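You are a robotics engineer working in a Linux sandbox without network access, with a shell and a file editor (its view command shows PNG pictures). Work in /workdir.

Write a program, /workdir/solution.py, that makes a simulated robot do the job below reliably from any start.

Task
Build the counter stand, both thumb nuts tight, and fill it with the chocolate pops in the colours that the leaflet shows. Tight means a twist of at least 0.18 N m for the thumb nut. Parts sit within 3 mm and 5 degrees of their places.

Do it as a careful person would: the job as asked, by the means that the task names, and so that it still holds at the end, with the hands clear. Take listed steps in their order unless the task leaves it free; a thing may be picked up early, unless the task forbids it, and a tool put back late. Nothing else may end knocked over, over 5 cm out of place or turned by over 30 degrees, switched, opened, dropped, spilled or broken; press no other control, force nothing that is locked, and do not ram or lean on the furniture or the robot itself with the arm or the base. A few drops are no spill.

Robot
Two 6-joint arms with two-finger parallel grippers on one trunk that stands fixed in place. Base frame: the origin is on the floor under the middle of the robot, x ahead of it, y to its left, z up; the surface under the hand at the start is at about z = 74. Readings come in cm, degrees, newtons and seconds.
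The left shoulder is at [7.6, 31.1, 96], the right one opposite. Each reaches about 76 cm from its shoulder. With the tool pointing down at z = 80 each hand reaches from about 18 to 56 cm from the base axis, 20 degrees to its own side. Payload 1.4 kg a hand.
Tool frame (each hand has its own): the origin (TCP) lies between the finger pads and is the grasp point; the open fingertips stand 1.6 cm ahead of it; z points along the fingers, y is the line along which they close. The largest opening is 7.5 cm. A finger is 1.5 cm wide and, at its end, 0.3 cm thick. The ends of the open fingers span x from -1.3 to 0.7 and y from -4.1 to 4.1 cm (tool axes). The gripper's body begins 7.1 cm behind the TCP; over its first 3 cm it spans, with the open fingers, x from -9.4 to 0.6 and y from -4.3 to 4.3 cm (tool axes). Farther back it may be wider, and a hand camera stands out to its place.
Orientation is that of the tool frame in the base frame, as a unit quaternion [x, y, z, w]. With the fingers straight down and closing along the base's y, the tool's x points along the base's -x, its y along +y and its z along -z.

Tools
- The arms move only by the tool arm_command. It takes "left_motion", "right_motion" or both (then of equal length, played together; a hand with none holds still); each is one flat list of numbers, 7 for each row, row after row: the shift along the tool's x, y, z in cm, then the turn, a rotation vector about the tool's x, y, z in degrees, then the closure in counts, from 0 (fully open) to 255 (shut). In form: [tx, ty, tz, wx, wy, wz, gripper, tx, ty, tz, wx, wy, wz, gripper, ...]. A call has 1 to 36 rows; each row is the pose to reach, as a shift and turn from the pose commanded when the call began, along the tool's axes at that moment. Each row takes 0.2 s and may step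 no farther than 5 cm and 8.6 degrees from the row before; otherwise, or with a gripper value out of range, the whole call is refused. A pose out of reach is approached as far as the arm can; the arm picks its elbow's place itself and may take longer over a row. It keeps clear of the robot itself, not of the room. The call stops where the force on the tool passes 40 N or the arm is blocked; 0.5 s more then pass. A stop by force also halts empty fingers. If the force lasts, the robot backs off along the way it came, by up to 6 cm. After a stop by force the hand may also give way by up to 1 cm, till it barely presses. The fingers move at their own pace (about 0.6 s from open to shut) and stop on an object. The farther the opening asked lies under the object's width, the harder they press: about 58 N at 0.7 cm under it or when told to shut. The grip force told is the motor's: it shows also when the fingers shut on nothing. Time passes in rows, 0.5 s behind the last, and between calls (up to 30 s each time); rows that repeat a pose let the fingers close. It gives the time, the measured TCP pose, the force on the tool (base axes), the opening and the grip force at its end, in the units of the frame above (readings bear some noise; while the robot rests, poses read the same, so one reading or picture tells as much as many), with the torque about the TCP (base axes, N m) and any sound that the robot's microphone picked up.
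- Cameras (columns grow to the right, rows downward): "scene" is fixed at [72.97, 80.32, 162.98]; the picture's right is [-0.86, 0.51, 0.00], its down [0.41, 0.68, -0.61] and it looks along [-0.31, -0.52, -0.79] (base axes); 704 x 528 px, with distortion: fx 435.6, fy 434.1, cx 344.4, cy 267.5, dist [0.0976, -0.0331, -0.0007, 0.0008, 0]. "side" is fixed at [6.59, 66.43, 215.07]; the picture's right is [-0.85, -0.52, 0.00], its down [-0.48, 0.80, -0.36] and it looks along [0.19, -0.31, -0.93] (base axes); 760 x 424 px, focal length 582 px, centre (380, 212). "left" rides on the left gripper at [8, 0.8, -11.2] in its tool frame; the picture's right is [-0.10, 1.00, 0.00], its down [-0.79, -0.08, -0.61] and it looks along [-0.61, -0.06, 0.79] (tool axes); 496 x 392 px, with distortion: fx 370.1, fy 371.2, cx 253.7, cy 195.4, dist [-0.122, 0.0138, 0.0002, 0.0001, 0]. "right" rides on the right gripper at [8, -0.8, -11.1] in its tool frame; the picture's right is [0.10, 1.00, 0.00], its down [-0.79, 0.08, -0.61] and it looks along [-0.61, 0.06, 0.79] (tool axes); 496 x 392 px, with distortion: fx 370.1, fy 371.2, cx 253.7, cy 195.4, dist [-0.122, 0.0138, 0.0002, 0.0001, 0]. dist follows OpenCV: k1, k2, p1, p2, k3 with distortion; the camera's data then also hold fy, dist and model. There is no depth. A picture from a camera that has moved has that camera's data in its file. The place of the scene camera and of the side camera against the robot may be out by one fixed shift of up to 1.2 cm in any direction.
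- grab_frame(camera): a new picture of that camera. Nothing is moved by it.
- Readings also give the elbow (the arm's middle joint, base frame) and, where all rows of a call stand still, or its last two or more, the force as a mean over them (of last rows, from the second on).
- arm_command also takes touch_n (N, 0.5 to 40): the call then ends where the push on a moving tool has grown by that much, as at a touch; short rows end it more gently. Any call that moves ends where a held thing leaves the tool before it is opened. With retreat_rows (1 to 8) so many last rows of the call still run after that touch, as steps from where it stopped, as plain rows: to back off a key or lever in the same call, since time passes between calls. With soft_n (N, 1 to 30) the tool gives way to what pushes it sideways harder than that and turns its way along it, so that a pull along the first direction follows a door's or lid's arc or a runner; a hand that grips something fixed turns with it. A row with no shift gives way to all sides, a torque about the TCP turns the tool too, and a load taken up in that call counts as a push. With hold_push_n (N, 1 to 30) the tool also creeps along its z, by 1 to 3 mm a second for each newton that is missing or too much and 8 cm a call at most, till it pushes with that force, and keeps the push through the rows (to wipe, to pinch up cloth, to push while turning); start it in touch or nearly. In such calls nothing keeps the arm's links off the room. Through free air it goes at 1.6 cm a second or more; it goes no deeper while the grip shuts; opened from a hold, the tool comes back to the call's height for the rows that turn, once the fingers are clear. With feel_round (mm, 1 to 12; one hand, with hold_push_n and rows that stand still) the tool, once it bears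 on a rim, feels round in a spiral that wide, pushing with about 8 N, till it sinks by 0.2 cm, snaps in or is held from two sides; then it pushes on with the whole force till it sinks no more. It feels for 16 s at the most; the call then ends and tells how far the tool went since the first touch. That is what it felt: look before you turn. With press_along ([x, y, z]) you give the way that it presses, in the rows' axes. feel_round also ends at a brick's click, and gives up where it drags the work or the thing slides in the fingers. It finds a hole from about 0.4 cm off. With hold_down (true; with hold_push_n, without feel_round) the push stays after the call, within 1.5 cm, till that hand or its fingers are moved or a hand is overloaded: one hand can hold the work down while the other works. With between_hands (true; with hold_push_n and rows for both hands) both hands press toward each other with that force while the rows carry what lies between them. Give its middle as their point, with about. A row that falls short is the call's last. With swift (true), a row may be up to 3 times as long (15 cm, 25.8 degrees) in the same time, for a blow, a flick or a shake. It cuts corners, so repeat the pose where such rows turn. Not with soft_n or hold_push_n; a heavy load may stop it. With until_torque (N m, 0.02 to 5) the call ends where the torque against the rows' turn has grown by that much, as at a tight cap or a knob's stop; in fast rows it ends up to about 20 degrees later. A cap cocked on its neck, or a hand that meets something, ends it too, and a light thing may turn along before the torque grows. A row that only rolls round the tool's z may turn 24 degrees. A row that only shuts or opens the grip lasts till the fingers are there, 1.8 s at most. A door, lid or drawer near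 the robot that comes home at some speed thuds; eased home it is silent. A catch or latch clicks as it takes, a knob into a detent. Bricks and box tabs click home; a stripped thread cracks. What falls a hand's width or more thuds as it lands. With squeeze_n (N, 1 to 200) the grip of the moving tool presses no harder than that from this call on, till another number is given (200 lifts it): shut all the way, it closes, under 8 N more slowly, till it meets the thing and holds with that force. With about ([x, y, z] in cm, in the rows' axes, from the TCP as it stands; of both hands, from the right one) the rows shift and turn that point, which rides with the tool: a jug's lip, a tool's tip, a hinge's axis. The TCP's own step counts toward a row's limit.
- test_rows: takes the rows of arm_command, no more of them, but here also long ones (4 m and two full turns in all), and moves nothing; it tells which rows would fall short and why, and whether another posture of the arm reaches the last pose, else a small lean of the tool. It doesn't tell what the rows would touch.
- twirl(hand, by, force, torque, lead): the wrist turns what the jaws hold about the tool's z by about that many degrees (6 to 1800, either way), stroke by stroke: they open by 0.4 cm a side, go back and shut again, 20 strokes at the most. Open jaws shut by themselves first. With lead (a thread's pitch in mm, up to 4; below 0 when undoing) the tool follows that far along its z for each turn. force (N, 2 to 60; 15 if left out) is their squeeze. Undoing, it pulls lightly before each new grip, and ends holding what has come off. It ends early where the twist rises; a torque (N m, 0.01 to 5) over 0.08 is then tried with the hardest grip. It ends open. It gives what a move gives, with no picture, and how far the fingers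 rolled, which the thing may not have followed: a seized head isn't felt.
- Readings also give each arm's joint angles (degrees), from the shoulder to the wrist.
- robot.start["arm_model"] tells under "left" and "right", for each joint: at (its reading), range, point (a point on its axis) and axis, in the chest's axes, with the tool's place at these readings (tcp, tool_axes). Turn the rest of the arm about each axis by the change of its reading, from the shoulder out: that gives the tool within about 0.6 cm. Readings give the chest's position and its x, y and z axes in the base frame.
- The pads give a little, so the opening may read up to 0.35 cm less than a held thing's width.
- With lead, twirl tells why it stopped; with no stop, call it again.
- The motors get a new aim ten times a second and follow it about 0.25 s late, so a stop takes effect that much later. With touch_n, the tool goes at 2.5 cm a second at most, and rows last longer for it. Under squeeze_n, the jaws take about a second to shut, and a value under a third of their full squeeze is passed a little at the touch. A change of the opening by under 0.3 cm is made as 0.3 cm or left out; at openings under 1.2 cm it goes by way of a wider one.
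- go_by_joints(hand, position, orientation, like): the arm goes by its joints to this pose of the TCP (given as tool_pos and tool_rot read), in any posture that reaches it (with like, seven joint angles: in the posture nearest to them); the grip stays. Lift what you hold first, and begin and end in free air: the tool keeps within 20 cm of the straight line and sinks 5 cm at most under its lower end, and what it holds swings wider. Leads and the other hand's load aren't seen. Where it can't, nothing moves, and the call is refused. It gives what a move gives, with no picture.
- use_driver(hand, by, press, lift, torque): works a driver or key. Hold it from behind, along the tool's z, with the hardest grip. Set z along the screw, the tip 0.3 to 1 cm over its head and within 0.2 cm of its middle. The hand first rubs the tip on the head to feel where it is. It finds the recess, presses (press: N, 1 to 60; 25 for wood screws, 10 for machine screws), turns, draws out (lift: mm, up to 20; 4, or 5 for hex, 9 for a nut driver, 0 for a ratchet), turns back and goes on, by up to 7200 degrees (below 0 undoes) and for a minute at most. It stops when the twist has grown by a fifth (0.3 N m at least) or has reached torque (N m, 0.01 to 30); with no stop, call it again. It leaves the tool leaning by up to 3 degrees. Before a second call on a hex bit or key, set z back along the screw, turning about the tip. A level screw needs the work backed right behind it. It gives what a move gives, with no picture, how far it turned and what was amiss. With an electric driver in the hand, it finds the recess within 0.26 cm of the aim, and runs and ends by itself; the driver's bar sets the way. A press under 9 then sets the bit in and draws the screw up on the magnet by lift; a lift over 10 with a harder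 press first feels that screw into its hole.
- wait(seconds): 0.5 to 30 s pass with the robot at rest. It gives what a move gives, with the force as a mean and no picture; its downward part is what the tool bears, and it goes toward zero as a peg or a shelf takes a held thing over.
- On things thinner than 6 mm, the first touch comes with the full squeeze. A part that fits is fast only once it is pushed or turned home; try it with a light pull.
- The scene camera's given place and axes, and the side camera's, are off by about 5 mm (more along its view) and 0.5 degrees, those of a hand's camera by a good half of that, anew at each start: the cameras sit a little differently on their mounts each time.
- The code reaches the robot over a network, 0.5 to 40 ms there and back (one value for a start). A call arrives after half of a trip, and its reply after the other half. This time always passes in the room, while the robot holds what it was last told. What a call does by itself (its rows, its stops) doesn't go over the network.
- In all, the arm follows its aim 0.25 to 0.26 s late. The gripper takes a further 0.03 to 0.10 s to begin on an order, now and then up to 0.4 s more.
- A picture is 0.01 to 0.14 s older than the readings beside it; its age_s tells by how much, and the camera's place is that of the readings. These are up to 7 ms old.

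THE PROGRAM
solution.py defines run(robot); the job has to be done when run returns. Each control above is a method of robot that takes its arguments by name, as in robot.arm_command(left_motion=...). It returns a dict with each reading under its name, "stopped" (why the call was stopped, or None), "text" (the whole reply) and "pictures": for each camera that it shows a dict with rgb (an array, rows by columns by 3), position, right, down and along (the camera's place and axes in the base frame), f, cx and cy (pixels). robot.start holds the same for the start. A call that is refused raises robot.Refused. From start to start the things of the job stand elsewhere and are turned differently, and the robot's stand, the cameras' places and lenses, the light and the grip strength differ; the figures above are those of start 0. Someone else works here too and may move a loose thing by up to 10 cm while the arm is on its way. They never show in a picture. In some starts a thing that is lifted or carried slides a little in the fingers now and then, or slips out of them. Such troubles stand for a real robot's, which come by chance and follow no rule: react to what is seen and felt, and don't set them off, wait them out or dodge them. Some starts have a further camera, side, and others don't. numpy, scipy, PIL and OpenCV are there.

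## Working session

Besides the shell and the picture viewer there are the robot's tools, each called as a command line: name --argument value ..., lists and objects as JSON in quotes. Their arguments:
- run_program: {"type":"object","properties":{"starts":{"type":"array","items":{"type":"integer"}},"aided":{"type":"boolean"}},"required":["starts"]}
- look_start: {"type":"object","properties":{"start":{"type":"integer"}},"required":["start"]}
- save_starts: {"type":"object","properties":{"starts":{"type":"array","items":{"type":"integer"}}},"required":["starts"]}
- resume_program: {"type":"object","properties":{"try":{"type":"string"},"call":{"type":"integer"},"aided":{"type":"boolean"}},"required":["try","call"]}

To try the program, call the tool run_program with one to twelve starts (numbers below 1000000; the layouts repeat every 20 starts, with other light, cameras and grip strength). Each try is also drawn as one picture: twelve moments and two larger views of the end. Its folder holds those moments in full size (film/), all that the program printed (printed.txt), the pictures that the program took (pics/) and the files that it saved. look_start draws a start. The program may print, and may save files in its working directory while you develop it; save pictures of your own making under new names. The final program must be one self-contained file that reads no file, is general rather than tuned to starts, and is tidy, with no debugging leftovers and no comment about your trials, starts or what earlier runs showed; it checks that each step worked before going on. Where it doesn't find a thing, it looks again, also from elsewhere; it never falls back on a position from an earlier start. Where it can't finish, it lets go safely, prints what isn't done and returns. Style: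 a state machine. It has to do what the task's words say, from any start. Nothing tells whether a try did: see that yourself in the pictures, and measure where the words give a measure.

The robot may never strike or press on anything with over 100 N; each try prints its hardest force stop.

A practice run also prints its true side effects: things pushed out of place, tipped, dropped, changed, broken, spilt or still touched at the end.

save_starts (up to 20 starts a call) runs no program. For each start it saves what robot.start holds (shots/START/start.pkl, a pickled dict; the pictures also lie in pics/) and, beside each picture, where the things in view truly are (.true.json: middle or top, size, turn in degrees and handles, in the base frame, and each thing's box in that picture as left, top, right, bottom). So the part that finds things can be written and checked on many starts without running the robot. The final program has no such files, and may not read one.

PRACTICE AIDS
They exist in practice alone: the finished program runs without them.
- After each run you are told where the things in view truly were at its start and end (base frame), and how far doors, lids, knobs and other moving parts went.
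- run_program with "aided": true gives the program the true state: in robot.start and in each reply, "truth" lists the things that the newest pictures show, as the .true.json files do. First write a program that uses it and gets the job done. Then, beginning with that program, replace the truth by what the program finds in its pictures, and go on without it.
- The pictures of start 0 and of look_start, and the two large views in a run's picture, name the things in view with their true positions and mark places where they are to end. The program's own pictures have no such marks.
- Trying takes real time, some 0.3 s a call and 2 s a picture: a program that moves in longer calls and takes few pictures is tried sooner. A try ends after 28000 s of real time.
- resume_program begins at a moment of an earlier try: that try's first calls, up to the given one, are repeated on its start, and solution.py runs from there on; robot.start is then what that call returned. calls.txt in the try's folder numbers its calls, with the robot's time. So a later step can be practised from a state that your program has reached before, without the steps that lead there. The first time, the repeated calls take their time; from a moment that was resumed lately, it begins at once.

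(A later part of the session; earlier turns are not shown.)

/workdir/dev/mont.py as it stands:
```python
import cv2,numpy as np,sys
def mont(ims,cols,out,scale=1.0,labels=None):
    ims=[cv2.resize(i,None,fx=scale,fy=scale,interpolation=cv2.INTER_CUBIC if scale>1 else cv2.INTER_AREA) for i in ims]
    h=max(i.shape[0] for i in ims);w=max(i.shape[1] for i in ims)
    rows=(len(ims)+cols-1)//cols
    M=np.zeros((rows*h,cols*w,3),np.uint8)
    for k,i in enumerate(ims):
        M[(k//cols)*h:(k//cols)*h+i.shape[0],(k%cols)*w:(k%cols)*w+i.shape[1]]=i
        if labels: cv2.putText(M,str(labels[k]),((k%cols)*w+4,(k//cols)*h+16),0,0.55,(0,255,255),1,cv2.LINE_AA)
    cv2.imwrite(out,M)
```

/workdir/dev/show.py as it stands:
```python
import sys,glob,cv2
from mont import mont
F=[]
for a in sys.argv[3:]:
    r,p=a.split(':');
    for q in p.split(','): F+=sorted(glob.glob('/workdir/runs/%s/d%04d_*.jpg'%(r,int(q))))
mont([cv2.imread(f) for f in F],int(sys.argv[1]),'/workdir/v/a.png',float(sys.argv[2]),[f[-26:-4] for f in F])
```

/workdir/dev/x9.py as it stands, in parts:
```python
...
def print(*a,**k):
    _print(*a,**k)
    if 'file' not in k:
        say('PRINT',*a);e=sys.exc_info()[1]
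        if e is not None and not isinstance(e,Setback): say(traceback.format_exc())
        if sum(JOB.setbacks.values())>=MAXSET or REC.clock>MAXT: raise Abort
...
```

```bash
cd /workdir; sed -n 112,318p src/p3.py
```

```text
def agreement(fit):
    """The share of the visible outline of a fitted thing's first piece that was found."""
    agreeing, visible = fit.support[:, 0].sum(0)
    return agreeing / (visible + 4)


def filling(picture, piece, T):
    """The share of a piece's face that has the piece's colour in a picture."""
    centre = apply(T, piece.corners.mean(0))
    face = centre + (outline(piece, T, picture.eye)[0] - centre) * np.array([0.45, 0.75])[:, None, None]
    face = face[picture.sees(face)]
    return sample(picture.colour(piece.colour), picture.project(face)).sum() / (len(face) + 4)


def likeness(pictures, kind, fit):
    """How well outline and colour bear out a fit; pictures in which the thing is covered count less."""
    agreeing, visible = fit.support[:, 0].T
    merits = np.array([filling(p, SHAPES[kind][0], fit.pose) for p in pictures]) * agreeing / (visible + 4)
    return np.average(merits, weights=(merits + 0.3) * (visible + 1))


DIRECTIONS = unit(RNG.normal(size=(5000, 3)))


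def find_stick(pictures, ball, flavour, directions):
    """Of the directions from a ball to the tip of its stick, the one that the pictures bear out best, and how well."""
    steps = np.append(np.linspace(BALL + 0.5, STICK - 0.4, 12), STICK + np.array([0.6, 1.0, 1.4]))
    signs, total, count = np.where(steps < STICK, 1, -1), 0, 0
    for picture in pictures:
        centre = fit_thing([picture], SHAPES[flavour][:1], pose(p=ball), spread([0.01] * 3, [0.2] * 3), 5).pose[:3, 3]
        sight = unit(centre - picture.eye)
        points = centre + directions[:, None] * steps[:, None]
        aside = 0.5 * unit(np.cross(directions, sight))[:, None]
        shown = picture.sees(points) & (norm(np.cross(points - centre, sight)) > BALL + 0.15)
        uv = picture.project(np.array([points, points + aside, points - aside]))
        pale, bright = sample(picture.colour('stick'), uv), sample(picture.tones[..., 2], uv)
        line = pale[0] - np.maximum(pale[1:].min(0), 0.5 * pale[1:].max(0))
        ridge = np.minimum(pale[0], np.abs(bright[0] - bright[1:]).min(0) / 0.15)
        total = total + (np.maximum(line, 0.7 * ridge) * shown) @ signs
        count = count + shown[:, signs > 0].sum(1)
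    scores = total / (0.5 * count + 0.5 * count.max() + 6)
    return directions[scores.argmax()], scores.max()


def seek_ball(picture, flavour, T, doubt, reach):
    """The pose near T at which the colour and the rings of a ball best suit a picture."""
    turns = np.vstack([np.zeros(3), 1.3 * RNG.multivariate_normal(np.zeros(3), doubt[:3, :3], 24)])
    shifts = grid(*[np.arange(-reach, reach + 1, 1.5)] * 2)
    shifts, ball = shifts[norm(shifts) <= reach], T[:3, 3]

    def mean_at(image, points):
        uv = picture.project(points) + shifts[:, None]
        free = sample(picture.free, uv)
        return (sample(image, uv) * free).sum(1) / (free.sum(1) + 12)

    spokes, colour = outline(SHAPES[flavour][0], T, picture.eye)[0] - ball, picture.colour(flavour)
    face = mean_at(colour, ball + np.vstack([0.5 * spokes, 0.85 * spokes])) - mean_at(colour, ball + 1.15 * spokes)
    poses = twisted(T, np.column_stack([turns, 0 * turns]))
    rings = [np.vstack([outline(ring, P, picture.eye)[0] for ring in RINGS[flavour]]) for P in poses]
    scores = face + 1.5 * np.array([mean_at(picture.thin_lines(flavour), points) for points in rings])
    turn, shift = np.unravel_index(np.argmax(scores - 0.1 * (norm(shifts) / reach) ** 2), scores.shape)
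    ray = picture.rays(picture.project(ball) + shifts[shift])
    return pose(poses[turn, :3, :3], picture.eye + ray * norm(ball - picture.eye))


def borne_out(fit, pieces, spare=12):
    """The share of some pieces' visible outline that was found, in the picture that shows them best."""
    agreeing, visible = fit.support[:, pieces].sum(1).T
    return (agreeing / (visible + spare)).max()


def refit_pop(pictures, flavour, T, doubt, reach, ground=None):
    """A pop's pose near T: first by its ball and rings, then with its stick as well."""
    nearest = min(pictures, key=lambda picture: norm(picture.eye - T[:3, 3]))
    head = [SHAPES[flavour][0]._replace(ground=ground)] + RINGS[flavour]
    ball = fit_thing(pictures, head, T, doubt, 5, seek_ball(nearest, flavour, T, doubt, reach))
    turns = RNG.multivariate_normal(np.zeros(3), ball.doubt[:3, :3] + np.eye(3), 600) * RNG.uniform(0, 2.5, (600, 1))
    stick, score = find_stick(pictures, ball.pose[:3, 3], flavour, -rot(turns) @ ball.pose[:3, 2])
    guess = along(ball.pose[:3, 3], -stick, T[:3, 0]) if score > 0.25 else ball.pose
    fit = fit_thing(pictures, head + SHAPES[flavour][1:], T, doubt, 4, guess)
    return fit.pose, max(likeness(pictures, flavour, fit), borne_out(fit, [1, 2, 3]) ** 2,
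                         borne_out(fit, [0], 4) * borne_out(fit, [4]))


def refit(pictures, kind, T, doubt, reach):
    """The pose of a thing that is expected near T, and how well the pictures bear it out."""
    if kind in FLAVOURS:
        seen, merit = refit_pop(pictures, kind, T, doubt, reach)
        return (seen, merit) if merit > 0.35 else refit_pop(pictures, kind, T, doubt, reach, 'any')
    fit = fit_thing(pictures, SHAPES[kind], T, doubt, reach)
    return fit.pose, max(likeness(pictures, kind, fit), borne_out(fit, slice(1, None)) ** 2)


def shows_stick(picture, flavour, T):
    """Whether a picture shows a good length of the stick of a pop at T."""
    return fit_thing([picture], SHAPES[flavour], T, spread([0.5] * 3, [0.05] * 3), 3).support[0, 1, 0] > 16


def crosswise(eyes, others, point):
    """The sines of the angles, seen from above, between the eyes' and the others' lines to a point."""
    a, b = (unit((np.reshape(v, (-1, 3)) - point) * [1, 1, 0]) for v in (eyes, others))
    return norm(np.cross(a[:, None], b))


def fit_pop(pictures, flavour, ball):
    """The pose of a pop that lies or leans about a ball, and whether its stick was made out."""
    stick, score = find_stick(pictures, ball, flavour, lying(np.arange(0, 360, 1.5)))
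    if score < 0.65 or ball[2] > TABLE + BALL + 0.5:
        other, other_score = find_stick(pictures, ball, flavour, DIRECTIONS[ball[2] + STICK * DIRECTIONS[:, 2] > TABLE - 0.3])
        if other_score > score + 0.12 or ball[2] > TABLE + BALL + 0.5:
            stick, score = other, other_score
    T = along(ball, -stick)
    return fit_thing(pictures, SHAPES[flavour], T, spread([4] * 3, [0.2] * 3), 4).pose, score > 0.25


# For each small kind: its radius, and the heights at which its middle is looked for.
SMALL = {'pillar': (1.2, (1.5, 2.8, 4.1)), 'nut': (1.4, (1.5, 2.8, 9.6)),
         **{flavour: (BALL, (1.5, 2.8, 4.1, 6.0, 8.2, 9.6)) for flavour in FLAVOURS}}
LOOKALIKES = ('pillar', 'milk')


def blobs(pictures, view):
    """Round patches in the colours of the small kinds, as kind and point, the best borne out first."""
    found = []
    for height in SMALL['milk'][1]:
        kinds = [kind for kind in SMALL if height in SMALL[kind][1]]
        colours, seen = view.lay(pictures, lambda p: np.dstack([p.colour(SHAPES[k][0].colour) for k in kinds]), height)
        for kind, colour in zip(kinds, np.moveaxis(colours, -1, 0)):
            disc = view.stencil(lambda x, y: np.hypot(x, y) < SMALL[kind][0] - 0.2, 4)
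            ring = view.stencil(lambda x, y: np.abs(np.hypot(x, y) - SMALL[kind][0] - 1.2) < 0.5, 4)
            score = cv2.filter2D(np.ascontiguousarray(colour), -1, disc / disc.sum() - ring / ring.sum())
            peaks = (score > 0.22) & (score == ndimage.maximum_filter(score, int(2.4 / view.step) | 1))
            ranks = score[peaks] * np.minimum(seen[peaks], 4) ** 0.5 * (1 if height == BALL else 0.7)
            found += [(rank, kind, point) for rank, point in zip(ranks, view.points(height)[peaks])]
    return [blob[1:] for blob in sorted(found, key=lambda blob: -blob[0])]


def floor_under(point, solids):
    """The height of whatever lies under a point."""
    heights = np.arange(TABLE, point[2], 0.1)
    return heights[clearance(vec(*point[:2], heights, 0)[:, None], solids, 0) < 0].max(initial=TABLE)


def first_guesses(kind, point, floor):
    """Poses that a small thing about a point may have, with their doubt and a handicap."""
    if kind in FLAVOURS:
        return [(pose(p=point), spread([0.01] * 3, [0.8, 0.8, 0.25 if point[2] < TABLE + 2 else 0.7]), 0)]
    radius, half = ROUND[kind]
    return [(flat(*point[:2], 0, floor + half), spread([0.3, 0.3, 0.01], [0.8, 0.8, 0.25]), 0)] + [
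        (along([*point[:2], floor + radius], heading(yaw)), spread([1, 1, 15], [0.8, 0.8, 0.25]), 0.12)
        for yaw in range(105, 270, 30)]


def identify(pictures, kinds, point, floor):
    """The thing of one of the kinds that best suits the pictures about a point."""
    options = [(handicap, kind, T, doubt) for kind in kinds for T, doubt, handicap in first_guesses(kind, point, floor)]
    best = Thing(None, None, -1)
    for handicap, kind, T, doubt in sorted(options, key=lambda option: option[0]):
        if not handicap or best.merit < 0.5:
            fit = fit_thing(pictures, SHAPES[kind][:1], T, doubt, 12)
            best = max(best, Thing(kind, fit.pose, likeness(pictures, kind, fit) - handicap), key=lambda thing: thing.merit)
    return best


def before_page(eye, point, leaflet):
    """Whether a point, seen from the eye, has the leaflet's drawings behind it."""
    a, b = apply(inv(leaflet @ PAGE), [eye, point])
    _, y, z = a + (b - a) * a[0] / (a[0] - b[0])
    return a[0] < b[0] and abs(y) < 20.5 and 1 < z < 30


def spot(pictures, view, solids, leaflet):
    """The small things that the pictures show, apart from the solids and from what is drawn on the leaflet."""
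    things, bodies = [], []
    for kind, point in blobs(pictures, view):
        if distance(point, solids + bodies) < 0.5:
            continue
        showing = [p for p in nearest_views(pictures, point, 8) if in_sight(p.eye[None], point[None], solids, 0).all()
                   and in_sight(np.array([p.eye, 2 * point - p.eye]), point[None], bodies, 0.3).all()][:5]
        telling = [p for p in showing if not before_page(p.eye, point, leaflet)]
        ball = Piece(np.zeros((1, 3)), 1.2, SHAPES[kind][0].colour, None, 0.3)
        if not telling or np.mean([filling(p, ball, pose(p=point)) for p in telling]) < 0.3:
            continue
        floor = floor_under(point, solids)
        thing = identify(showing, LOOKALIKES if kind in LOOKALIKES else [kind], point, floor)
        if thing.merit > 0.3 and distance(thing.point, solids + bodies) > 0.6:
            if thing.kind in FLAVOURS:
                thing.pose, thing.whole = fit_pop(nearest_views(pictures, thing.point) or showing, thing.kind, thing.point)
            if thing.kind in LOOKALIKES and not thing.whole:
                pillar = identify(showing, ['pillar'], point, floor)
                thing = pillar if pillar.merit > max(0.7 * thing.merit, 0.3) else thing
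            things.append(thing)
            bodies += thing.solids[:1]
    return things


def read_dots(picture, T, dots):
    """The flavours of the dots on a diagram near T, or None if they are not clear."""
    fit = fit_thing([picture], DIAGRAM_SHAPE, T, spread([1] * 3, [0.7] * 3), 20)
    disc = np.vstack([radius * heading(np.arange(0, 360, 30)) for radius in (0.1, 0.2, 0.3)])
    points = apply(fit.pose, dots[:, None] + disc)
    if agreement(fit) < 0.6 or not picture.sees(points).all():
        return None
    paper = np.median(sample(picture.tones, picture.project(apply(fit.pose, grid([-2.9, 2.9], [-3, 0, 3], [0])))), 0)
    red, blue, _ = (sample(picture.tones, picture.project(points)).mean(1) - paper).T
    return [('white' if r < 0.17 else 'ruby' if b > -0.08 else 'milk') for r, b in zip(red, blue)]
```

```bash
cd /workdir/dev; awk -F'[[ ]' '$2>=235 && $2<=262' ../runs/024_start163/dbg.txt | grep -v ' cam ' | cut -c1-200;  python show.py 3 0.66 024_start163:$(ls ../runs/024_start163 | grep -E '^d02[4-6]' | cut -c3-5 | sort -u | tail -4 | tr '\n' ',' | sed 's/,$//')
```

```text
[237 371s]  refit pillar [ 1.66 -6.89 -0.27 -0.33 -0.08  0.09] 0.52
[237 371s]  MEAS [  3.79 -12.57  14.09] 6.9 TRUE (array([  4.12, -12.43,  13.9 ]), 3, -17.0)
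[239 371s]  refit pillar [-0.18 -1.58 -0.3  -0.04  0.02 -0.01] 0.51
[239 371s]  MEAS [  3.76 -12.58  14.08] 8.3 TRUE (array([  4.12, -12.43,  13.9 ]), 3, -17.0)
[241 371s]  refit pillar [-0.43 -0.39 -0.08 -0.02  0.02  0.01] 0.50
[241 371s]  MEAS [  3.75 -12.59  14.09] 8.6 TRUE (array([  4.12, -12.43,  13.9 ]), 3, -17.0)
[242 374s]   slide left aim-now [ 0.07  0.89 -0.04  0.02  0.11 -0.36] at [46.19 15.65 88.96] F [-1.  0. -0.]
[243 375s]   slide left aim-now [ 0.1   1.05 -0.19 -0.08  0.12 -0.45] at [46.29 15.71 88.45] F [-0. -0.  0.]
[244 376s]   slide left aim-now [-0.04  0.98 -0.24 -0.04  0.17 -0.41] at [46.2  15.69 88.11] F [ 1. -1. -0.]
[245 376s]   slide left aim-now [ 0.24  0.65 -0.39 -0.05  0.05 -0.39] at [46.21 15.85 87.84] F [-2.  1. -1.]
[246 377s]   slide left aim-now [ 0.33  0.59 -0.38 -0.1   0.11 -0.42] at [46.27 15.74 87.62] F [-1.  0.  0.]
[247 378s]   slide left aim-now [ 0.08  0.67 -0.61 -0.13 -0.03 -0.35] at [46.27 15.9  87.3 ] F [ 2. -1. -0.]
[248 379s]   slide left aim-now [ 0.02  0.66 -0.39 -0.09 -0.02 -0.52] at [46.21 15.79 87.22] F [-1. -0.  1.]
[249 380s]   slide left aim-now [-0.01  0.42 -0.31  0.02 -0.01 -0.48] at [46.1  15.77 86.82] F [-0. -1.  0.]
[250 381s]   slide left aim-now [-0.05  0.17 -0.13  0.15 -0.04 -0.55] at [46.05 15.79 86.35] F [-1.  1.  1.]
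[251 382s]   slide left aim-now [-0.1  -0.04  0.01  0.25 -0.06 -1.23] at [46.05 15.79 86.23] F [-2.  0.  4.]
[251 382s] LOWER pillar 6.02 mouth 7.20 [-0.08 -0.35  0.23  0.17 -0.03 -6.02] [  4.17 -12.47  10.73] 0.4 TRUE (array([  4.52, -12.42,  10.6 ]), 12, -17.0)
[252 384s]   slide left aim-now [-0.28 -0.32  0.09  0.57 -0.12 -1.23] at [46.13 15.85 86.23] F [-3.  1.  5.]
[253 386s]   slide left aim-now [ 0.21  0.84  0.01 -0.14  0.05 -1.23] at [46.02 15.78 86.23] F [-1.  2.  4.]
[254 389s]   slide left aim-now [-0.38 -0.46  0.06  0.69 -0.3  -1.18] at [46.13 15.73 86.18] F [-5.  1.  5.]
[255 391s]   slide left aim-now [ 0.21  0.84  0.01 -0.03  0.17 -1.22] at [46.07 15.92 86.22] F [-1.  0.  4.]
[256 393s]   slide left aim-now [-0.73 -0.64  0.21  0.67 -0.49 -1.21] at [46.13 15.61 86.21] F [-4.  1.  6.]
[257 396s]   slide left aim-now [ 0.15  0.49  0.08  0.25  0.38 -1.21] at [46.11 15.93 86.21] F [-3. -1.  5.]
[258 398s]   slide left aim-now [-1.12 -0.35  0.03  0.51 -0.63 -1.22] at [46.07 15.54 86.22] F [-2.  1.  4.]
[259 400s]   slide left aim-now [ 0.28 -0.57  0.54  0.64  0.44 -1.23] at [46.2  15.97 86.23] F [-4. -1.  8.]
[260 402s]   slide left aim-now [-1.06  0.14 -0.17  0.21 -0.62 -1.22] at [46.05 15.53 86.22] F [-3.  0.  5.]
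[261 404s]   slide left aim-now [ 0.11 -0.97  0.61  1.12  0.34 -1.2 ] at [46.25 15.94 86.2 ] F [-5. -0.  6.]
[261 404s] RUB False [  4.34 -12.32  10.7 ] 1.3 TRUE (array([  4.52, -12.42,  10.5 ]), 12, -17.0)
[262 407s]   slide left aim-now [ 0.01  0.03  0.03  0.07 -0.06  0.17] at [46.14 15.82 89.63] F [ 0.  1. -1.]
```

View /workdir/v/a.png

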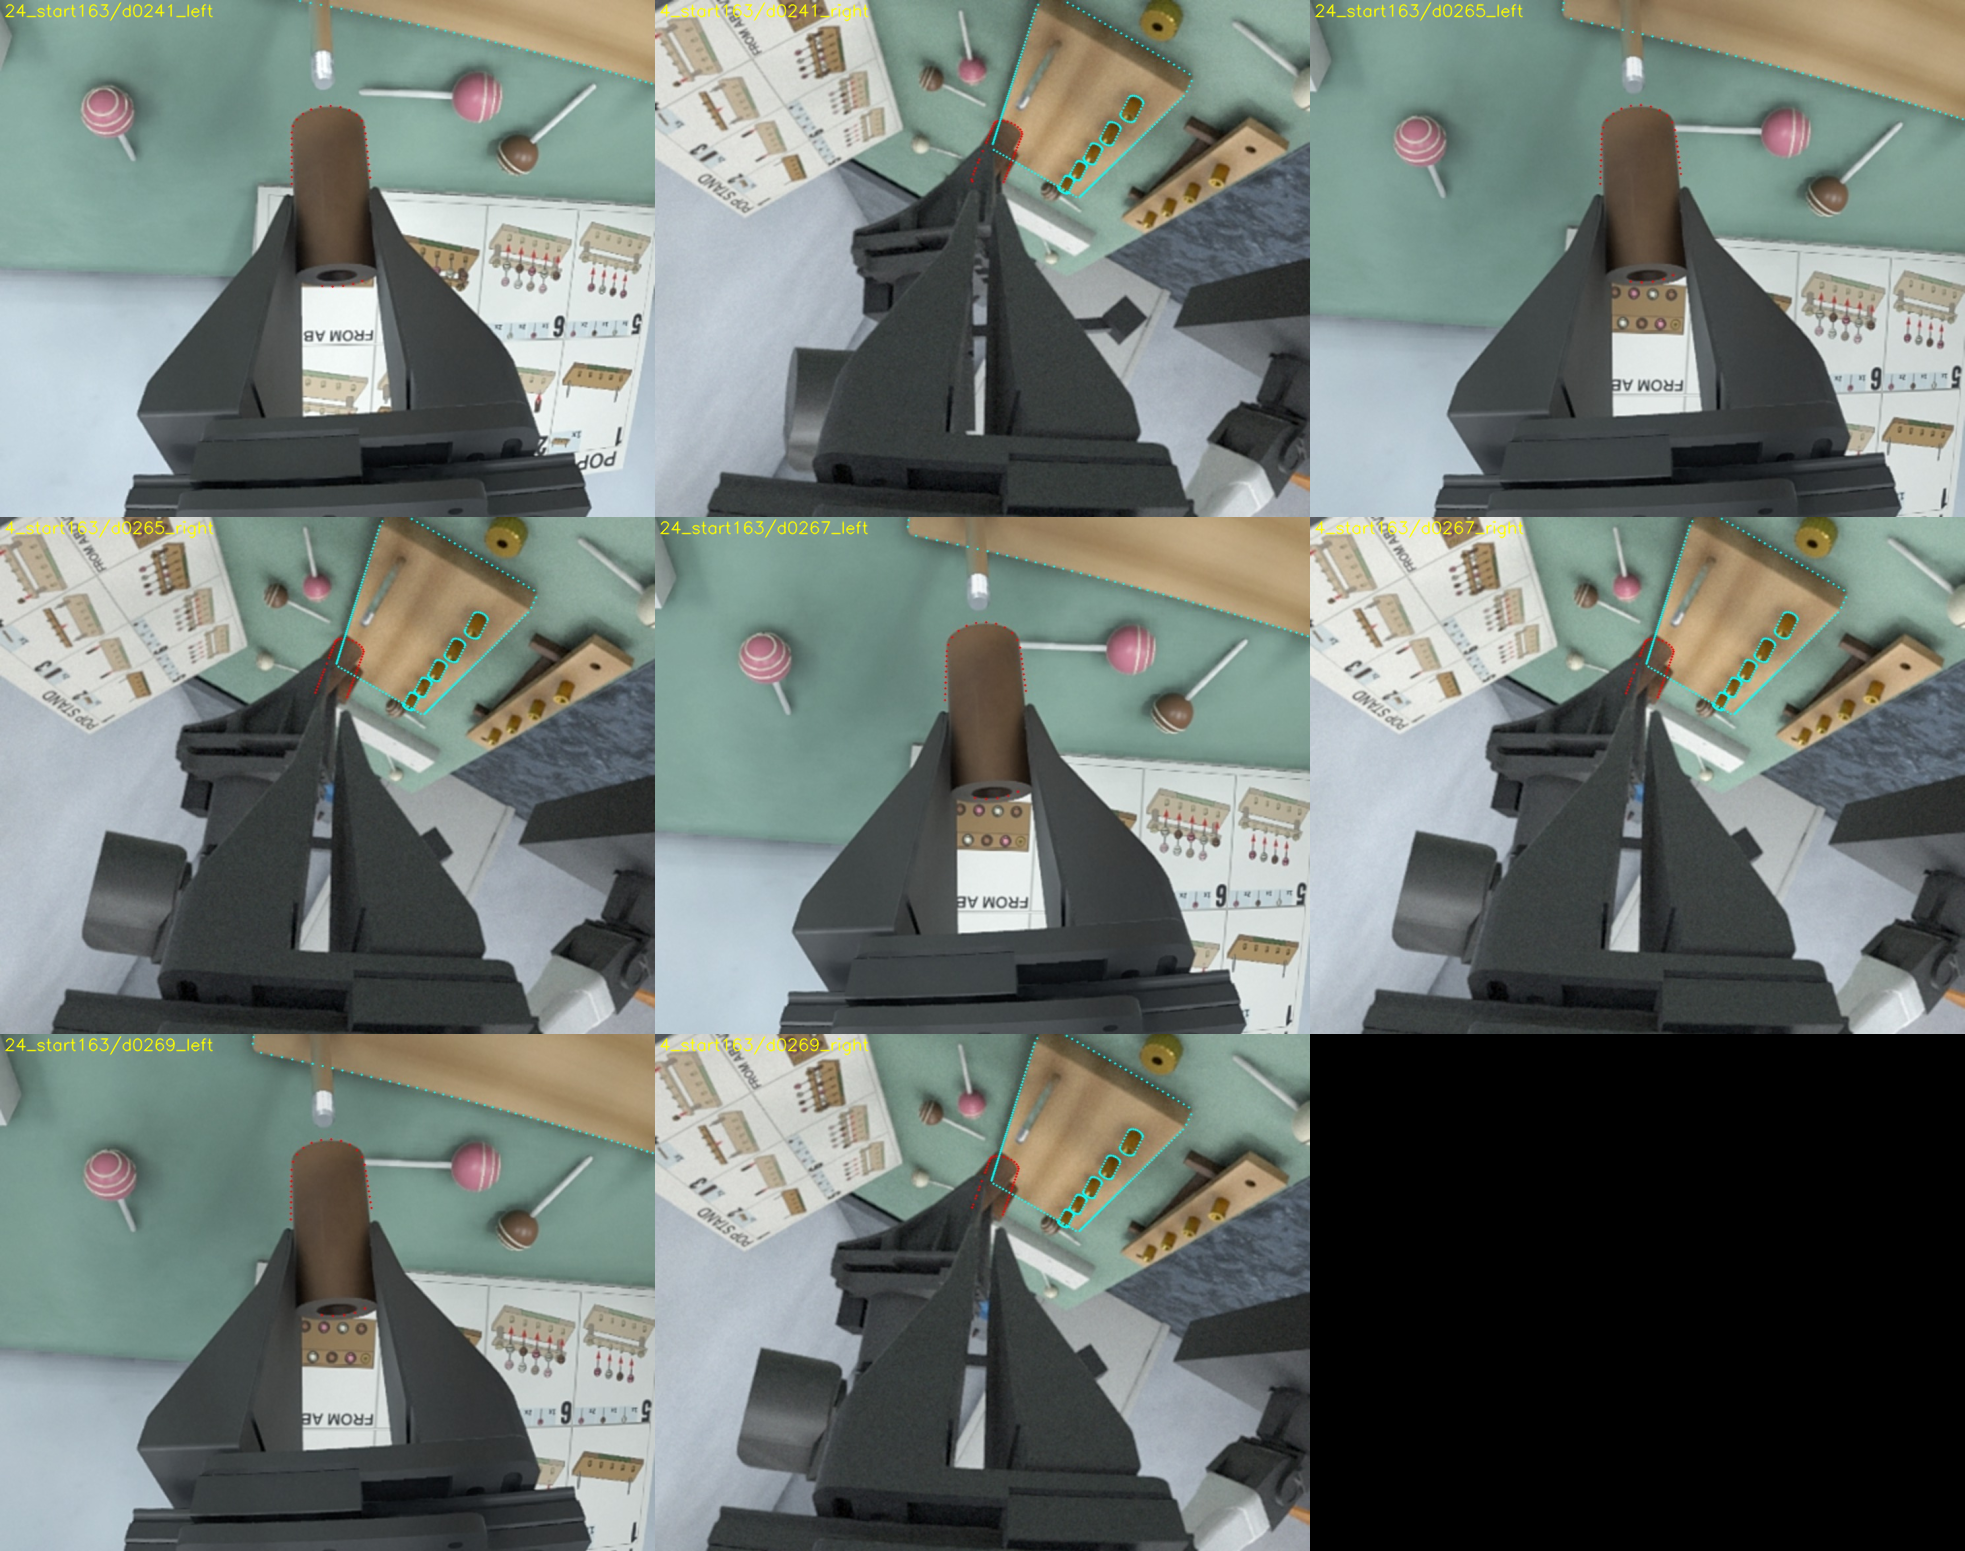

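```bash
cd /workdir/dev; awk -F'[[ ]' '($2>=150 && $2<=236) || ($2>=297 && $2<=330)' ../runs/024_start163/dbg.txt | grep -v ' cam ' | grep -E "MEAS|LOWER|RUB|PLAN|WATCH|STATE" | cut -c1-200; sed -n 30,62p ../src/p2.py
```

```text
[154 255s]  MEAS [  3.92 -12.49  14.24] 6.7 TRUE (array([  4.52, -12.32,  13.9 ]), 7, -19.0)
[156 255s]  MEAS [  3.88 -12.51  14.25] 8.2 TRUE (array([  4.52, -12.32,  13.9 ]), 7, -19.0)
[158 255s]  MEAS [  3.87 -12.51  14.24] 8.6 TRUE (array([  4.52, -12.32,  13.9 ]), 7, -19.0)
[167 266s] LOWER pillar 6.52 mouth 7.20 [ 0.04 -0.27  0.13  0.14  0.14 -6.52] [  4.06 -12.64  11.23] 0.3 TRUE (array([  4.72, -12.32,  10.9 ]), 17, -20.0)
[177 288s] RUB False [  4.22 -12.37  11.13] 1.7 TRUE (array([  4.72, -12.32,  10.7 ]), 18, -20.0)
[181 291s]  MEAS [  3.97 -12.55  13.94] 6.1 TRUE (array([  4.91, -12.22,  13.3 ]), 17, -19.0)
[183 291s]  MEAS [  3.97 -12.56  13.94] 6.7 TRUE (array([  4.91, -12.22,  13.3 ]), 17, -19.0)
[185 291s]  MEAS [  3.95 -12.56  13.95] 7.0 TRUE (array([  4.92, -12.32,  13.3 ]), 17, -19.0)
[187 291s]  MEAS [  3.94 -12.57  13.96] 7.0 TRUE (array([  4.92, -12.32,  13.3 ]), 17, -19.0)
[196 302s] LOWER pillar 6.85 mouth 7.20 [ 0.08 -0.1  -0.25  0.06 -0.04 -6.85] [  4.14 -12.47  11.56] 0.1 TRUE (array([  5.01, -12.21,  10.9 ]), 24, -20.0)
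[206 326s] RUB False [  4.27 -12.26  11.49] 1.0 TRUE (array([  5.01, -12.21,  10.9 ]), 24, -20.0)
[210 329s]  MEAS [  3.72 -12.53  14.57] 0.7 TRUE (array([  4.91, -12.12,  13.5 ]), 24, -20.0)
[219 338s] LOWER pillar 7.20 mouth 7.20 [ 0.11 -0.44  0.18  0.19 -0.12 -7.2 ] [  3.92 -12.51  11.91] 0.5 TRUE (array([  5.01, -12.21,  11.  ]), 25, -20.0)
[229 362s] RUB False [  4.11 -12.4   11.88] 2.1 TRUE (array([  5.02, -12.31,  10.9 ]), 25, -19.0)
[233 365s]  MEAS [  5.35 -12.34  13.37] 21.3 TRUE (array([  5.32, -12.31,  13.2 ]), 25, -19.0)
[297 457s] STATE put ('pillar', 4.2, -12.5)
[300 474s]  WATCH True
[303 475s]  MEAS [  4.83 -12.96  14.  ] 21.5 TRUE (array([  4.83, -13.02,  14.  ]), 22, -67.0)
[307 481s]  MEAS [  4.11 -12.66  13.51] 2.1 TRUE (array([  4.02, -12.63,  13.5 ]), 2, -65.0)
[328 503s] LOWER pillar -0.04 mouth 7.20 [ 0.06  0.29  0.02 -0.07  0.05  0.04] [  4.28 -12.55   4.66] 0.3 TRUE (array([  4.22, -12.43,   4.7 ]), 0, -65.0)
SHELF_SHAPE = [Piece(box_corners(2, 14.8, -SHELF_THICK / 2, SHELF_THICK / 2, 0.1), 0.1, 'wood', 'table', 0.5)] + [
    Piece(tube_corners(0, y, 0.7, SHELF_THICK / 2, SHELF_THICK / 2 + SOCKET), 0, 'brass', 'plain', 0.3)
    for y in SHELF_ROW]

# The leaflet's frame: origin under the middle of its lower edge, x away from the reader.
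PAGE = pose(rot(30 * EY))
DIAGRAM, DIAGRAM_SCALE = PAGE @ along([0, -15.5, 6.6], -EX, EZ), 0.307
DIAGRAM_SHAPE = [Piece(DIAGRAM_SCALE * box_corners(7, 15, -0.02, 0.02), 0, 'ink', 'paper', 0.15)]
FLAVOURS = ('milk', 'white', 'ruby')
ROUND = {'pillar': (1.2, PILLAR_HEIGHT / 2), 'nut': (NUT_WIDTH / 2, NUT_HEIGHT / 2)}

# A pop's frame has its origin in the ball and z pointing from the stick's tip to the ball.
SHAPES = {
    'shelf': SHELF_SHAPE,
    'pillar': [Piece(tube_corners(0, 0, 1.2, -PILLAR_HEIGHT / 2, PILLAR_HEIGHT / 2), 0, 'brown', None, 0.25)],
    'nut': [Piece(tube_corners(0, 0, 1.25, 0.15 - NUT_HEIGHT / 2, NUT_HEIGHT / 2 - 0.15), 0.15, 'metal', None, 0.15)],
    'block': [Piece(box_corners(4.8, 12.5, 0, 2.6), 0, 'paper', 'table', 0.7)],
    'leaflet': [Piece(apply(PAGE, box_corners(0.02, 21, 0, 29.7)), 0, 'paper', 'table', 0.7)],
    **{flavour: [Piece(np.zeros((1, 3)), BALL, flavour, None, 0.2),
                 Piece(vec(0, 0, [-BALL - 0.5, STICK_RADIUS - STICK]), STICK_RADIUS, 'stick', None, 0.2)]
       for flavour in FLAVOURS}}

# Three thin rings are drizzled round each ball, square to the stick.
RINGS = {flavour: [Piece(rot(vec(0, 0, np.arange(0, 360, 8))) @ rot(-latitude * EY) @ (1.553 * EX), 0, flavour, 'ring', 0)
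                   for latitude in (10, 33, 56)] for flavour in FLAVOURS}


def placed(shape, T):
    return [piece._replace(corners=apply(T, piece.corners)) for piece in shape]


def lying(angle):
    """The direction from the ball to the tip of a pop that lies on the table with this heading."""
```

```bash
cd /workdir/dev; awk -F'[[ ]' '($2>=135 && $2<=154)' ../runs/024_start163/dbg.txt | grep -v ' cam ' | cut -c1-170; cat > tmp.py <<'E'
import re,glob,numpy as np,collections
num=r'-?\d+\.?\d*'
out=collections.defaultdict(list)
for d in sorted(glob.glob('/workdir/runs/02[24]_*')):
    first=False;n=0
    for l in open(d+'/dbg.txt'):
        m=re.search(r"STATE put \('(\w+)'",l)
        if m: kind=m[1];first=True;n=0
        if 'STATE' in l and not m: first=False
        if first and ' LOWER ' in l and 'TRUE (' in l:
            a=[float(x) for x in re.findall(num,l.split('] [')[-1].split('TRUE')[0])];b=[float(x) for x in re.findall(num,l.split('TRUE')[1])]
            left=float(l.split()[4]);k=kind if kind in('pillar','nut','shelf') else 'pop'
            out[k].append((d[-3:],l.split()[0],left,round(np.hypot(a[0]-b[0],a[1]-b[1]),2),b[3]));first=False
for k,v in out.items():
    ok=[x for x in v if x[2]<.4]
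    print(k,len(v),'first-try in',len(ok));print('  ',[x for x in v if x[2]>=.4])
E
python tmp.py
```

```text
[138 232s]  refit pillar [-0.15  0.51  0.21 -0.02  0.47  0.28] 0.80
[140 235s]   slide left aim-now [-0.14  0.02  0.09  0.03  0.05  0.12] at [ 34.95 -19.78  78.72] F [-0. -0. -1.]
[141 236s]   gap left (0, 25) 2.31 20.60
[142 238s]   slide left aim-now [-0.58 -0.33  0.03  0.15 -0.21  0.91] at [ 34.78 -19.56  80.72] F [-0. -1. -1.]
[144 239s]  refit pillar [ 0.27  0.46  0.04  0.21 -0.37 -0.26] 0.67
[144 239s]  MEAS [ -5.35 -48.76   4.97] 1.3 TRUE (array([ -5.76, -48.41,   4.5 ]), 1, -98.0)
[144 239s] STATE put ('pillar', 4.2, -12.5)
[146 250s]  WATCH True
[149 251s]  refit pillar [ 2.41 -8.62 -0.14 -0.51 -0.2   0.14] 0.54
[149 251s]  MEAS [  3.78 -13.    14.48] 8.5 TRUE (array([  4.03, -12.93,  14.4 ]), 1, -20.0)
[150 253s]   slide left aim-now [ 0.05  0.84 -0.21 -0.05 -0.16 -0.28] at [45.83 15.91 89.78] F [-1. -0.  0.]
[151 254s]   slide left aim-now [ 0.14  0.02 -0.16 -0.04 -0.01 -0.04] at [45.84 15.81 89.63] F [ 0.  1. -0.]
[154 255s]  refit pillar [ 1.27 -6.39 -0.22 -0.32 -0.08  0.24] 0.52
[154 255s]  MEAS [  3.92 -12.49  14.24] 6.7 TRUE (array([  4.52, -12.32,  13.9 ]), 7, -19.0)
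pillar 49 first-try in 48
   [('163', '[167', 6.52, np.float64(0.73), 17.0)]
shelf 23 first-try in 13
   [('148', '[356', 0.47, np.float64(0.11), 2.0), ('153', '[201', 1.1, np.float64(0.03), 0.0), ('158', '[224', 0.96, np.float64(0.27), 2.0), ('160', '[204', 0.91, np.float64(0.14), 1.0), ('162', '[326', 0.9, np.float64(0.14), 0.0), ('163', '[363', 0.52, np.float64(0.06), 2.0), ('172', '[204', 0.84, np.float64(0.25), 1.0), ('177', '[377', 2.01, np.float64(0.21), 2.0), ('178', '[215', 0.93, np.float64(0.09), 0.0), ('179', '[219', 0.69, np.float64(0.02), 2.0)]
nut 46 first-try in 31
   [('144', '[402', 0.44, np.float64(0.16), 0.0), ('148', '[708', 0.52, np.float64(0.21), 2.0), ('150', '[333', 0.45, np.float64(0.04), 1.0), ('153', '[273', 0.45, np.float64(0.04), 0.0), ('154', '[309', 0.54, np.float64(0.18), 1.0), ('154', '[476', 0.49, np.float64(0.26), 2.0), ('155', '[421', 0.48, np.float64(0.2), 2.0), ('157', '[586', 0.4, np.float64(0.03), 0.0), ('158', '[483', 0.47, np.float64(0.22), 2.0), ('162', '[548', 0.44, np.float64(0.04), 1.0), ('163', '[562', 0.43, np.float64(0.13), 2.0), ('172', '[268', 0.5, np.float64(0.09), 1.0), ('172', '[420', 0.42, np.float64(0.18), 0.0), ('177', '[523', 0.47, np.float64(0.12), 2.0), ('178', '[441', 0.48, np.float64(0.04), 2.0)]
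pop 204 first-try in 200
   [('145', '[947', 1.27, np.float64(0.19), 6.0), ('148', '[1415', 1.81, np.float64(0.01), 1.0), ('150', '[911', 1.87, np.float64(0.34), 3.0), ('151', '[1370', 0.45, np.float64(0.16), 0.0)]
```

```bash
cd /workdir; grep -n "def hidden" -A12 src/p2.py; grep -n "^class Picture" -A62 src/p2.py; grep -n "def profile" -A28 src/p2.py; grep -n "def open_view" -B1 -A22 src/p2.py; grep -n "def finger_corners" -A12 src/p2.py
```

```text
258:def hidden(eye, points, spheres):
259-    """Which lines of sight from the eye to the points pass through one of the spheres."""
260-    ray, centres = points - eye, spheres[:, :3]
261-    ahead = ray @ centres.T - (ray * eye).sum(-1)[..., None]
262-    share = ahead / (ray * ray).sum(-1)[..., None]
263-    aside = norm(centres - eye[..., None, :]) ** 2 - share * ahead
264-    return ((share > 0) & (share < 1) & (aside < spheres[:, 3] ** 2)).any(-1)
265-
266-
267-# ----------------------------------------------------------------------------- outline fitting
268-
269-Edges = namedtuple('Edges', 'points normals scale offset found piece')
270-Fit = namedtuple('Fit', 'pose doubt support')
193:class Picture:
194-    """A picture of a hand camera, with the camera's pose and the doubt about that pose."""
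195-
196-    def __init__(self, rgb, lens, hand, q, gap, camera, doubt):
197-        self.rgb, self.lens, self.hand, self.q, self.gap = rgb, lens, hand, q, gap
198-        self.camera, self.doubt, self.maps = camera, doubt, {}
199-        self.free = open_view(lens, hand, round(gap, 1))
200-        self.blockers, self.on_stand = np.zeros((0, 4)), None
201-
202-    @property
203-    def eye(self):
204-        return self.camera[:3, 3]
205-
206-    @property
207-    @lru_cache(maxsize=8)
208-    def tones(self):
209-        return tones(self.rgb) - self.lens.table
210-
211-    @cached_property
212-    def clear(self):
213-        """The pixels that are covered neither by the own gripper nor by the other arm."""
214-        width, height = self.lens.size
215-        uv = vec(np.arange(2, width, 4), np.arange(2, height, 4)[:, None])
216-        covered = hidden(self.eye, self.eye + 28 * self.rays(uv), self.blockers).astype(np.float32)
217-        return (self.free * (cv2.resize(covered, (int(width), int(height))) < 0.1)).astype(np.uint8)
218-
219-    def colour(self, name):
220-        if name not in self.maps:
221-            self.maps[name] = (200 * COLOURS[name](*np.moveaxis(self.tones, -1, 0)) + 0.5).astype(np.uint8)
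222-        return self.maps[name] * np.float32(1 / 200)
223-
224-    def thin_lines(self, flavour):
225-        """How much each pixel looks like a ring on a ball of this flavour."""
226-        sign = -1 if flavour == 'white' else 1
227-        if sign not in self.maps:
228-            green = sign * np.log(cv2.GaussianBlur(self.rgb[..., 1].astype(np.float32), (0, 0), 0.6) + 6)
229-            lines = cv2.morphologyEx(green, cv2.MORPH_TOPHAT, cv2.getStructuringElement(cv2.MORPH_ELLIPSE, (7, 7)))
230-            self.maps[sign] = np.tanh(2 * np.maximum(lines - 0.05, 0))
231-        return self.maps[sign]
232-
233-    def apart_from(self, things):
234-        """The free pixels, less those that the things cover."""
235-        free = self.free.copy()
236-        for piece, T in [(piece, thing.pose) for thing in things for piece in SHAPES[thing.kind]]:
237-            rim = outline(piece._replace(radius=piece.radius + 0.15), T, self.eye)[0]
238-            if ((rim - self.eye) @ self.camera[:3, 2]).min() > 1:
239-                cv2.fillConvexPoly(free, cv2.convexHull(self.project(rim).astype(np.int32)), 0)
240-        return free
241-
242-    def project(self, points):
243-        return self.lens.project((points - self.eye) @ self.camera[:3, :3])
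244-
245-    def rays(self, uv):
246-        return self.lens.rays(uv) @ self.camera[:3, :3].T
247-
248-    def at_height(self, uv, z):
249-        rays = self.rays(uv)
250-        return self.eye + rays * ((z - self.eye[2]) / np.minimum(rays[..., 2], -1e-3))[..., None]
251-
252-    def sees(self, points):
253-        """Which points lie in the picture, neither behind the own gripper nor behind the other arm."""
254-        ahead = (points - self.eye) @ self.camera[:3, 2] > 3
255-        return ahead & (sample(self.free, self.project(points)) > 0.9) & ~hidden(self.eye, points, self.blockers)
281:def profile(picture, piece, line, inner, upness):
282-    """Colours on lines across a piece's outline, and how well the two sides suit it at the inner places.
283-
284-    A ring is summed up across, so that it shows as an edge.
285-    """
286-    if piece.ground == 'ring':
287-        ring = sample(picture.thin_lines(piece.colour), line)
288-        return 20 * (np.cumsum(ring, 1) - ring / 2)[..., None] * np.ones(3), ring[:, inner]
289-    inside = sample(picture.colour(piece.colour), line)
290-    if piece.colour == 'metal':
291-        inside[upness > 0.15] = sample(picture.colour('gleam'), line)[upness > 0.15]
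292-    ground = sample(picture.colour(piece.ground), line) if piece.ground in COLOURS else 1 - 0.8 * inside
293-    match = (inside[:, inner - 3] + inside[:, inner - 4]) * (ground[:, inner + 3] + ground[:, inner + 4]) / 4
294-    if piece.ground == 'any':
295-        match = 0.3 + 0.7 * match
296-    if piece.ground not in COLOURS and piece.colour != 'dark':
297-        match *= 1 - sample(picture.colour('dark'), line)[:, inner + 6]
298-    return 60 * inside[..., None] * np.ones(3) if piece.colour == 'steel' else sample(picture.rgb, line).astype(float), match
299-
300-
301-def find_edges(picture, shape, T, reach, vote=False):
302-    """For each visible outline point of a shape, how many pixels outward its edge is seen.
303-
304-    With vote, the points first agree on one shift of the whole outline.
305-    """
306-    steps = np.arange(-reach - 3, reach + 3.01, 0.5)
307-    inner = np.arange(6, len(steps) - 6)
308-    rims, rows = [outline(piece, T, picture.eye) for piece in shape], []
309-    for index, (piece, (points, normals)) in enumerate(zip(shape, rims)):
182-@lru_cache(maxsize=32)
183:def open_view(lens, hand, gap):
184-    """The pixels that a hand's own gripper leaves free."""
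185-    free = np.ones(lens.size[::-1], np.uint8)
186-    rail = grid([-9.4, 0.6], [-4.5, 4.5], [-10.1, -6.6])
187-    for corners in finger_corners(1, gap) + finger_corners(-1, gap) + [rail]:
188-        uv = lens.project(apply(inv(camera_mount(hand)), corners))
189-        cv2.fillConvexPoly(free, cv2.convexHull(uv.astype(np.int32)), 0)
190-    return cv2.erode(free, np.ones((15, 15), np.uint8), borderValue=1).astype(np.float32)
191-
192-
193-class Picture:
194-    """A picture of a hand camera, with the camera's pose and the doubt about that pose."""
195-
196-    def __init__(self, rgb, lens, hand, q, gap, camera, doubt):
197-        self.rgb, self.lens, self.hand, self.q, self.gap = rgb, lens, hand, q, gap
198-        self.camera, self.doubt, self.maps = camera, doubt, {}
199-        self.free = open_view(lens, hand, round(gap, 1))
200-        self.blockers, self.on_stand = np.zeros((0, 4)), None
201-
202-    @property
203-    def eye(self):
204-        return self.camera[:3, 3]
205-
67:def finger_corners(side, gap):
68-    """A finger as three convex pieces, from its tip backward, in the tool's frame."""
69-    cuts = [(1.6, -0.57, 0.67, 0.28), (-1.4, -2.84, 0.78, 0.72), (-3.0, -4.1, 0.7, 1.3),
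70-            (-5.4, -10.3, 0.7, 2.4), (-7.1, -10.3, 0.7, 2.4)]
71-    rings = [grid([back, front], [side * gap / 2, side * (gap / 2 + thick)], [z]) for z, back, front, thick in cuts]
72-    return [np.vstack(rings[:2]), np.vstack(rings[1:3]), np.vstack(rings[2:])]
73-
74-
75-FINGERTIP_SHAPE = [Piece(finger_corners(side, 7.62)[0], 0, 'dark', None, 0.15) for side in (1, -1)]
76-
77-
78-def outline(piece, T, eye):
79-    """Points on the outline of a piece as seen from the eye, and the outward normals there."""
```

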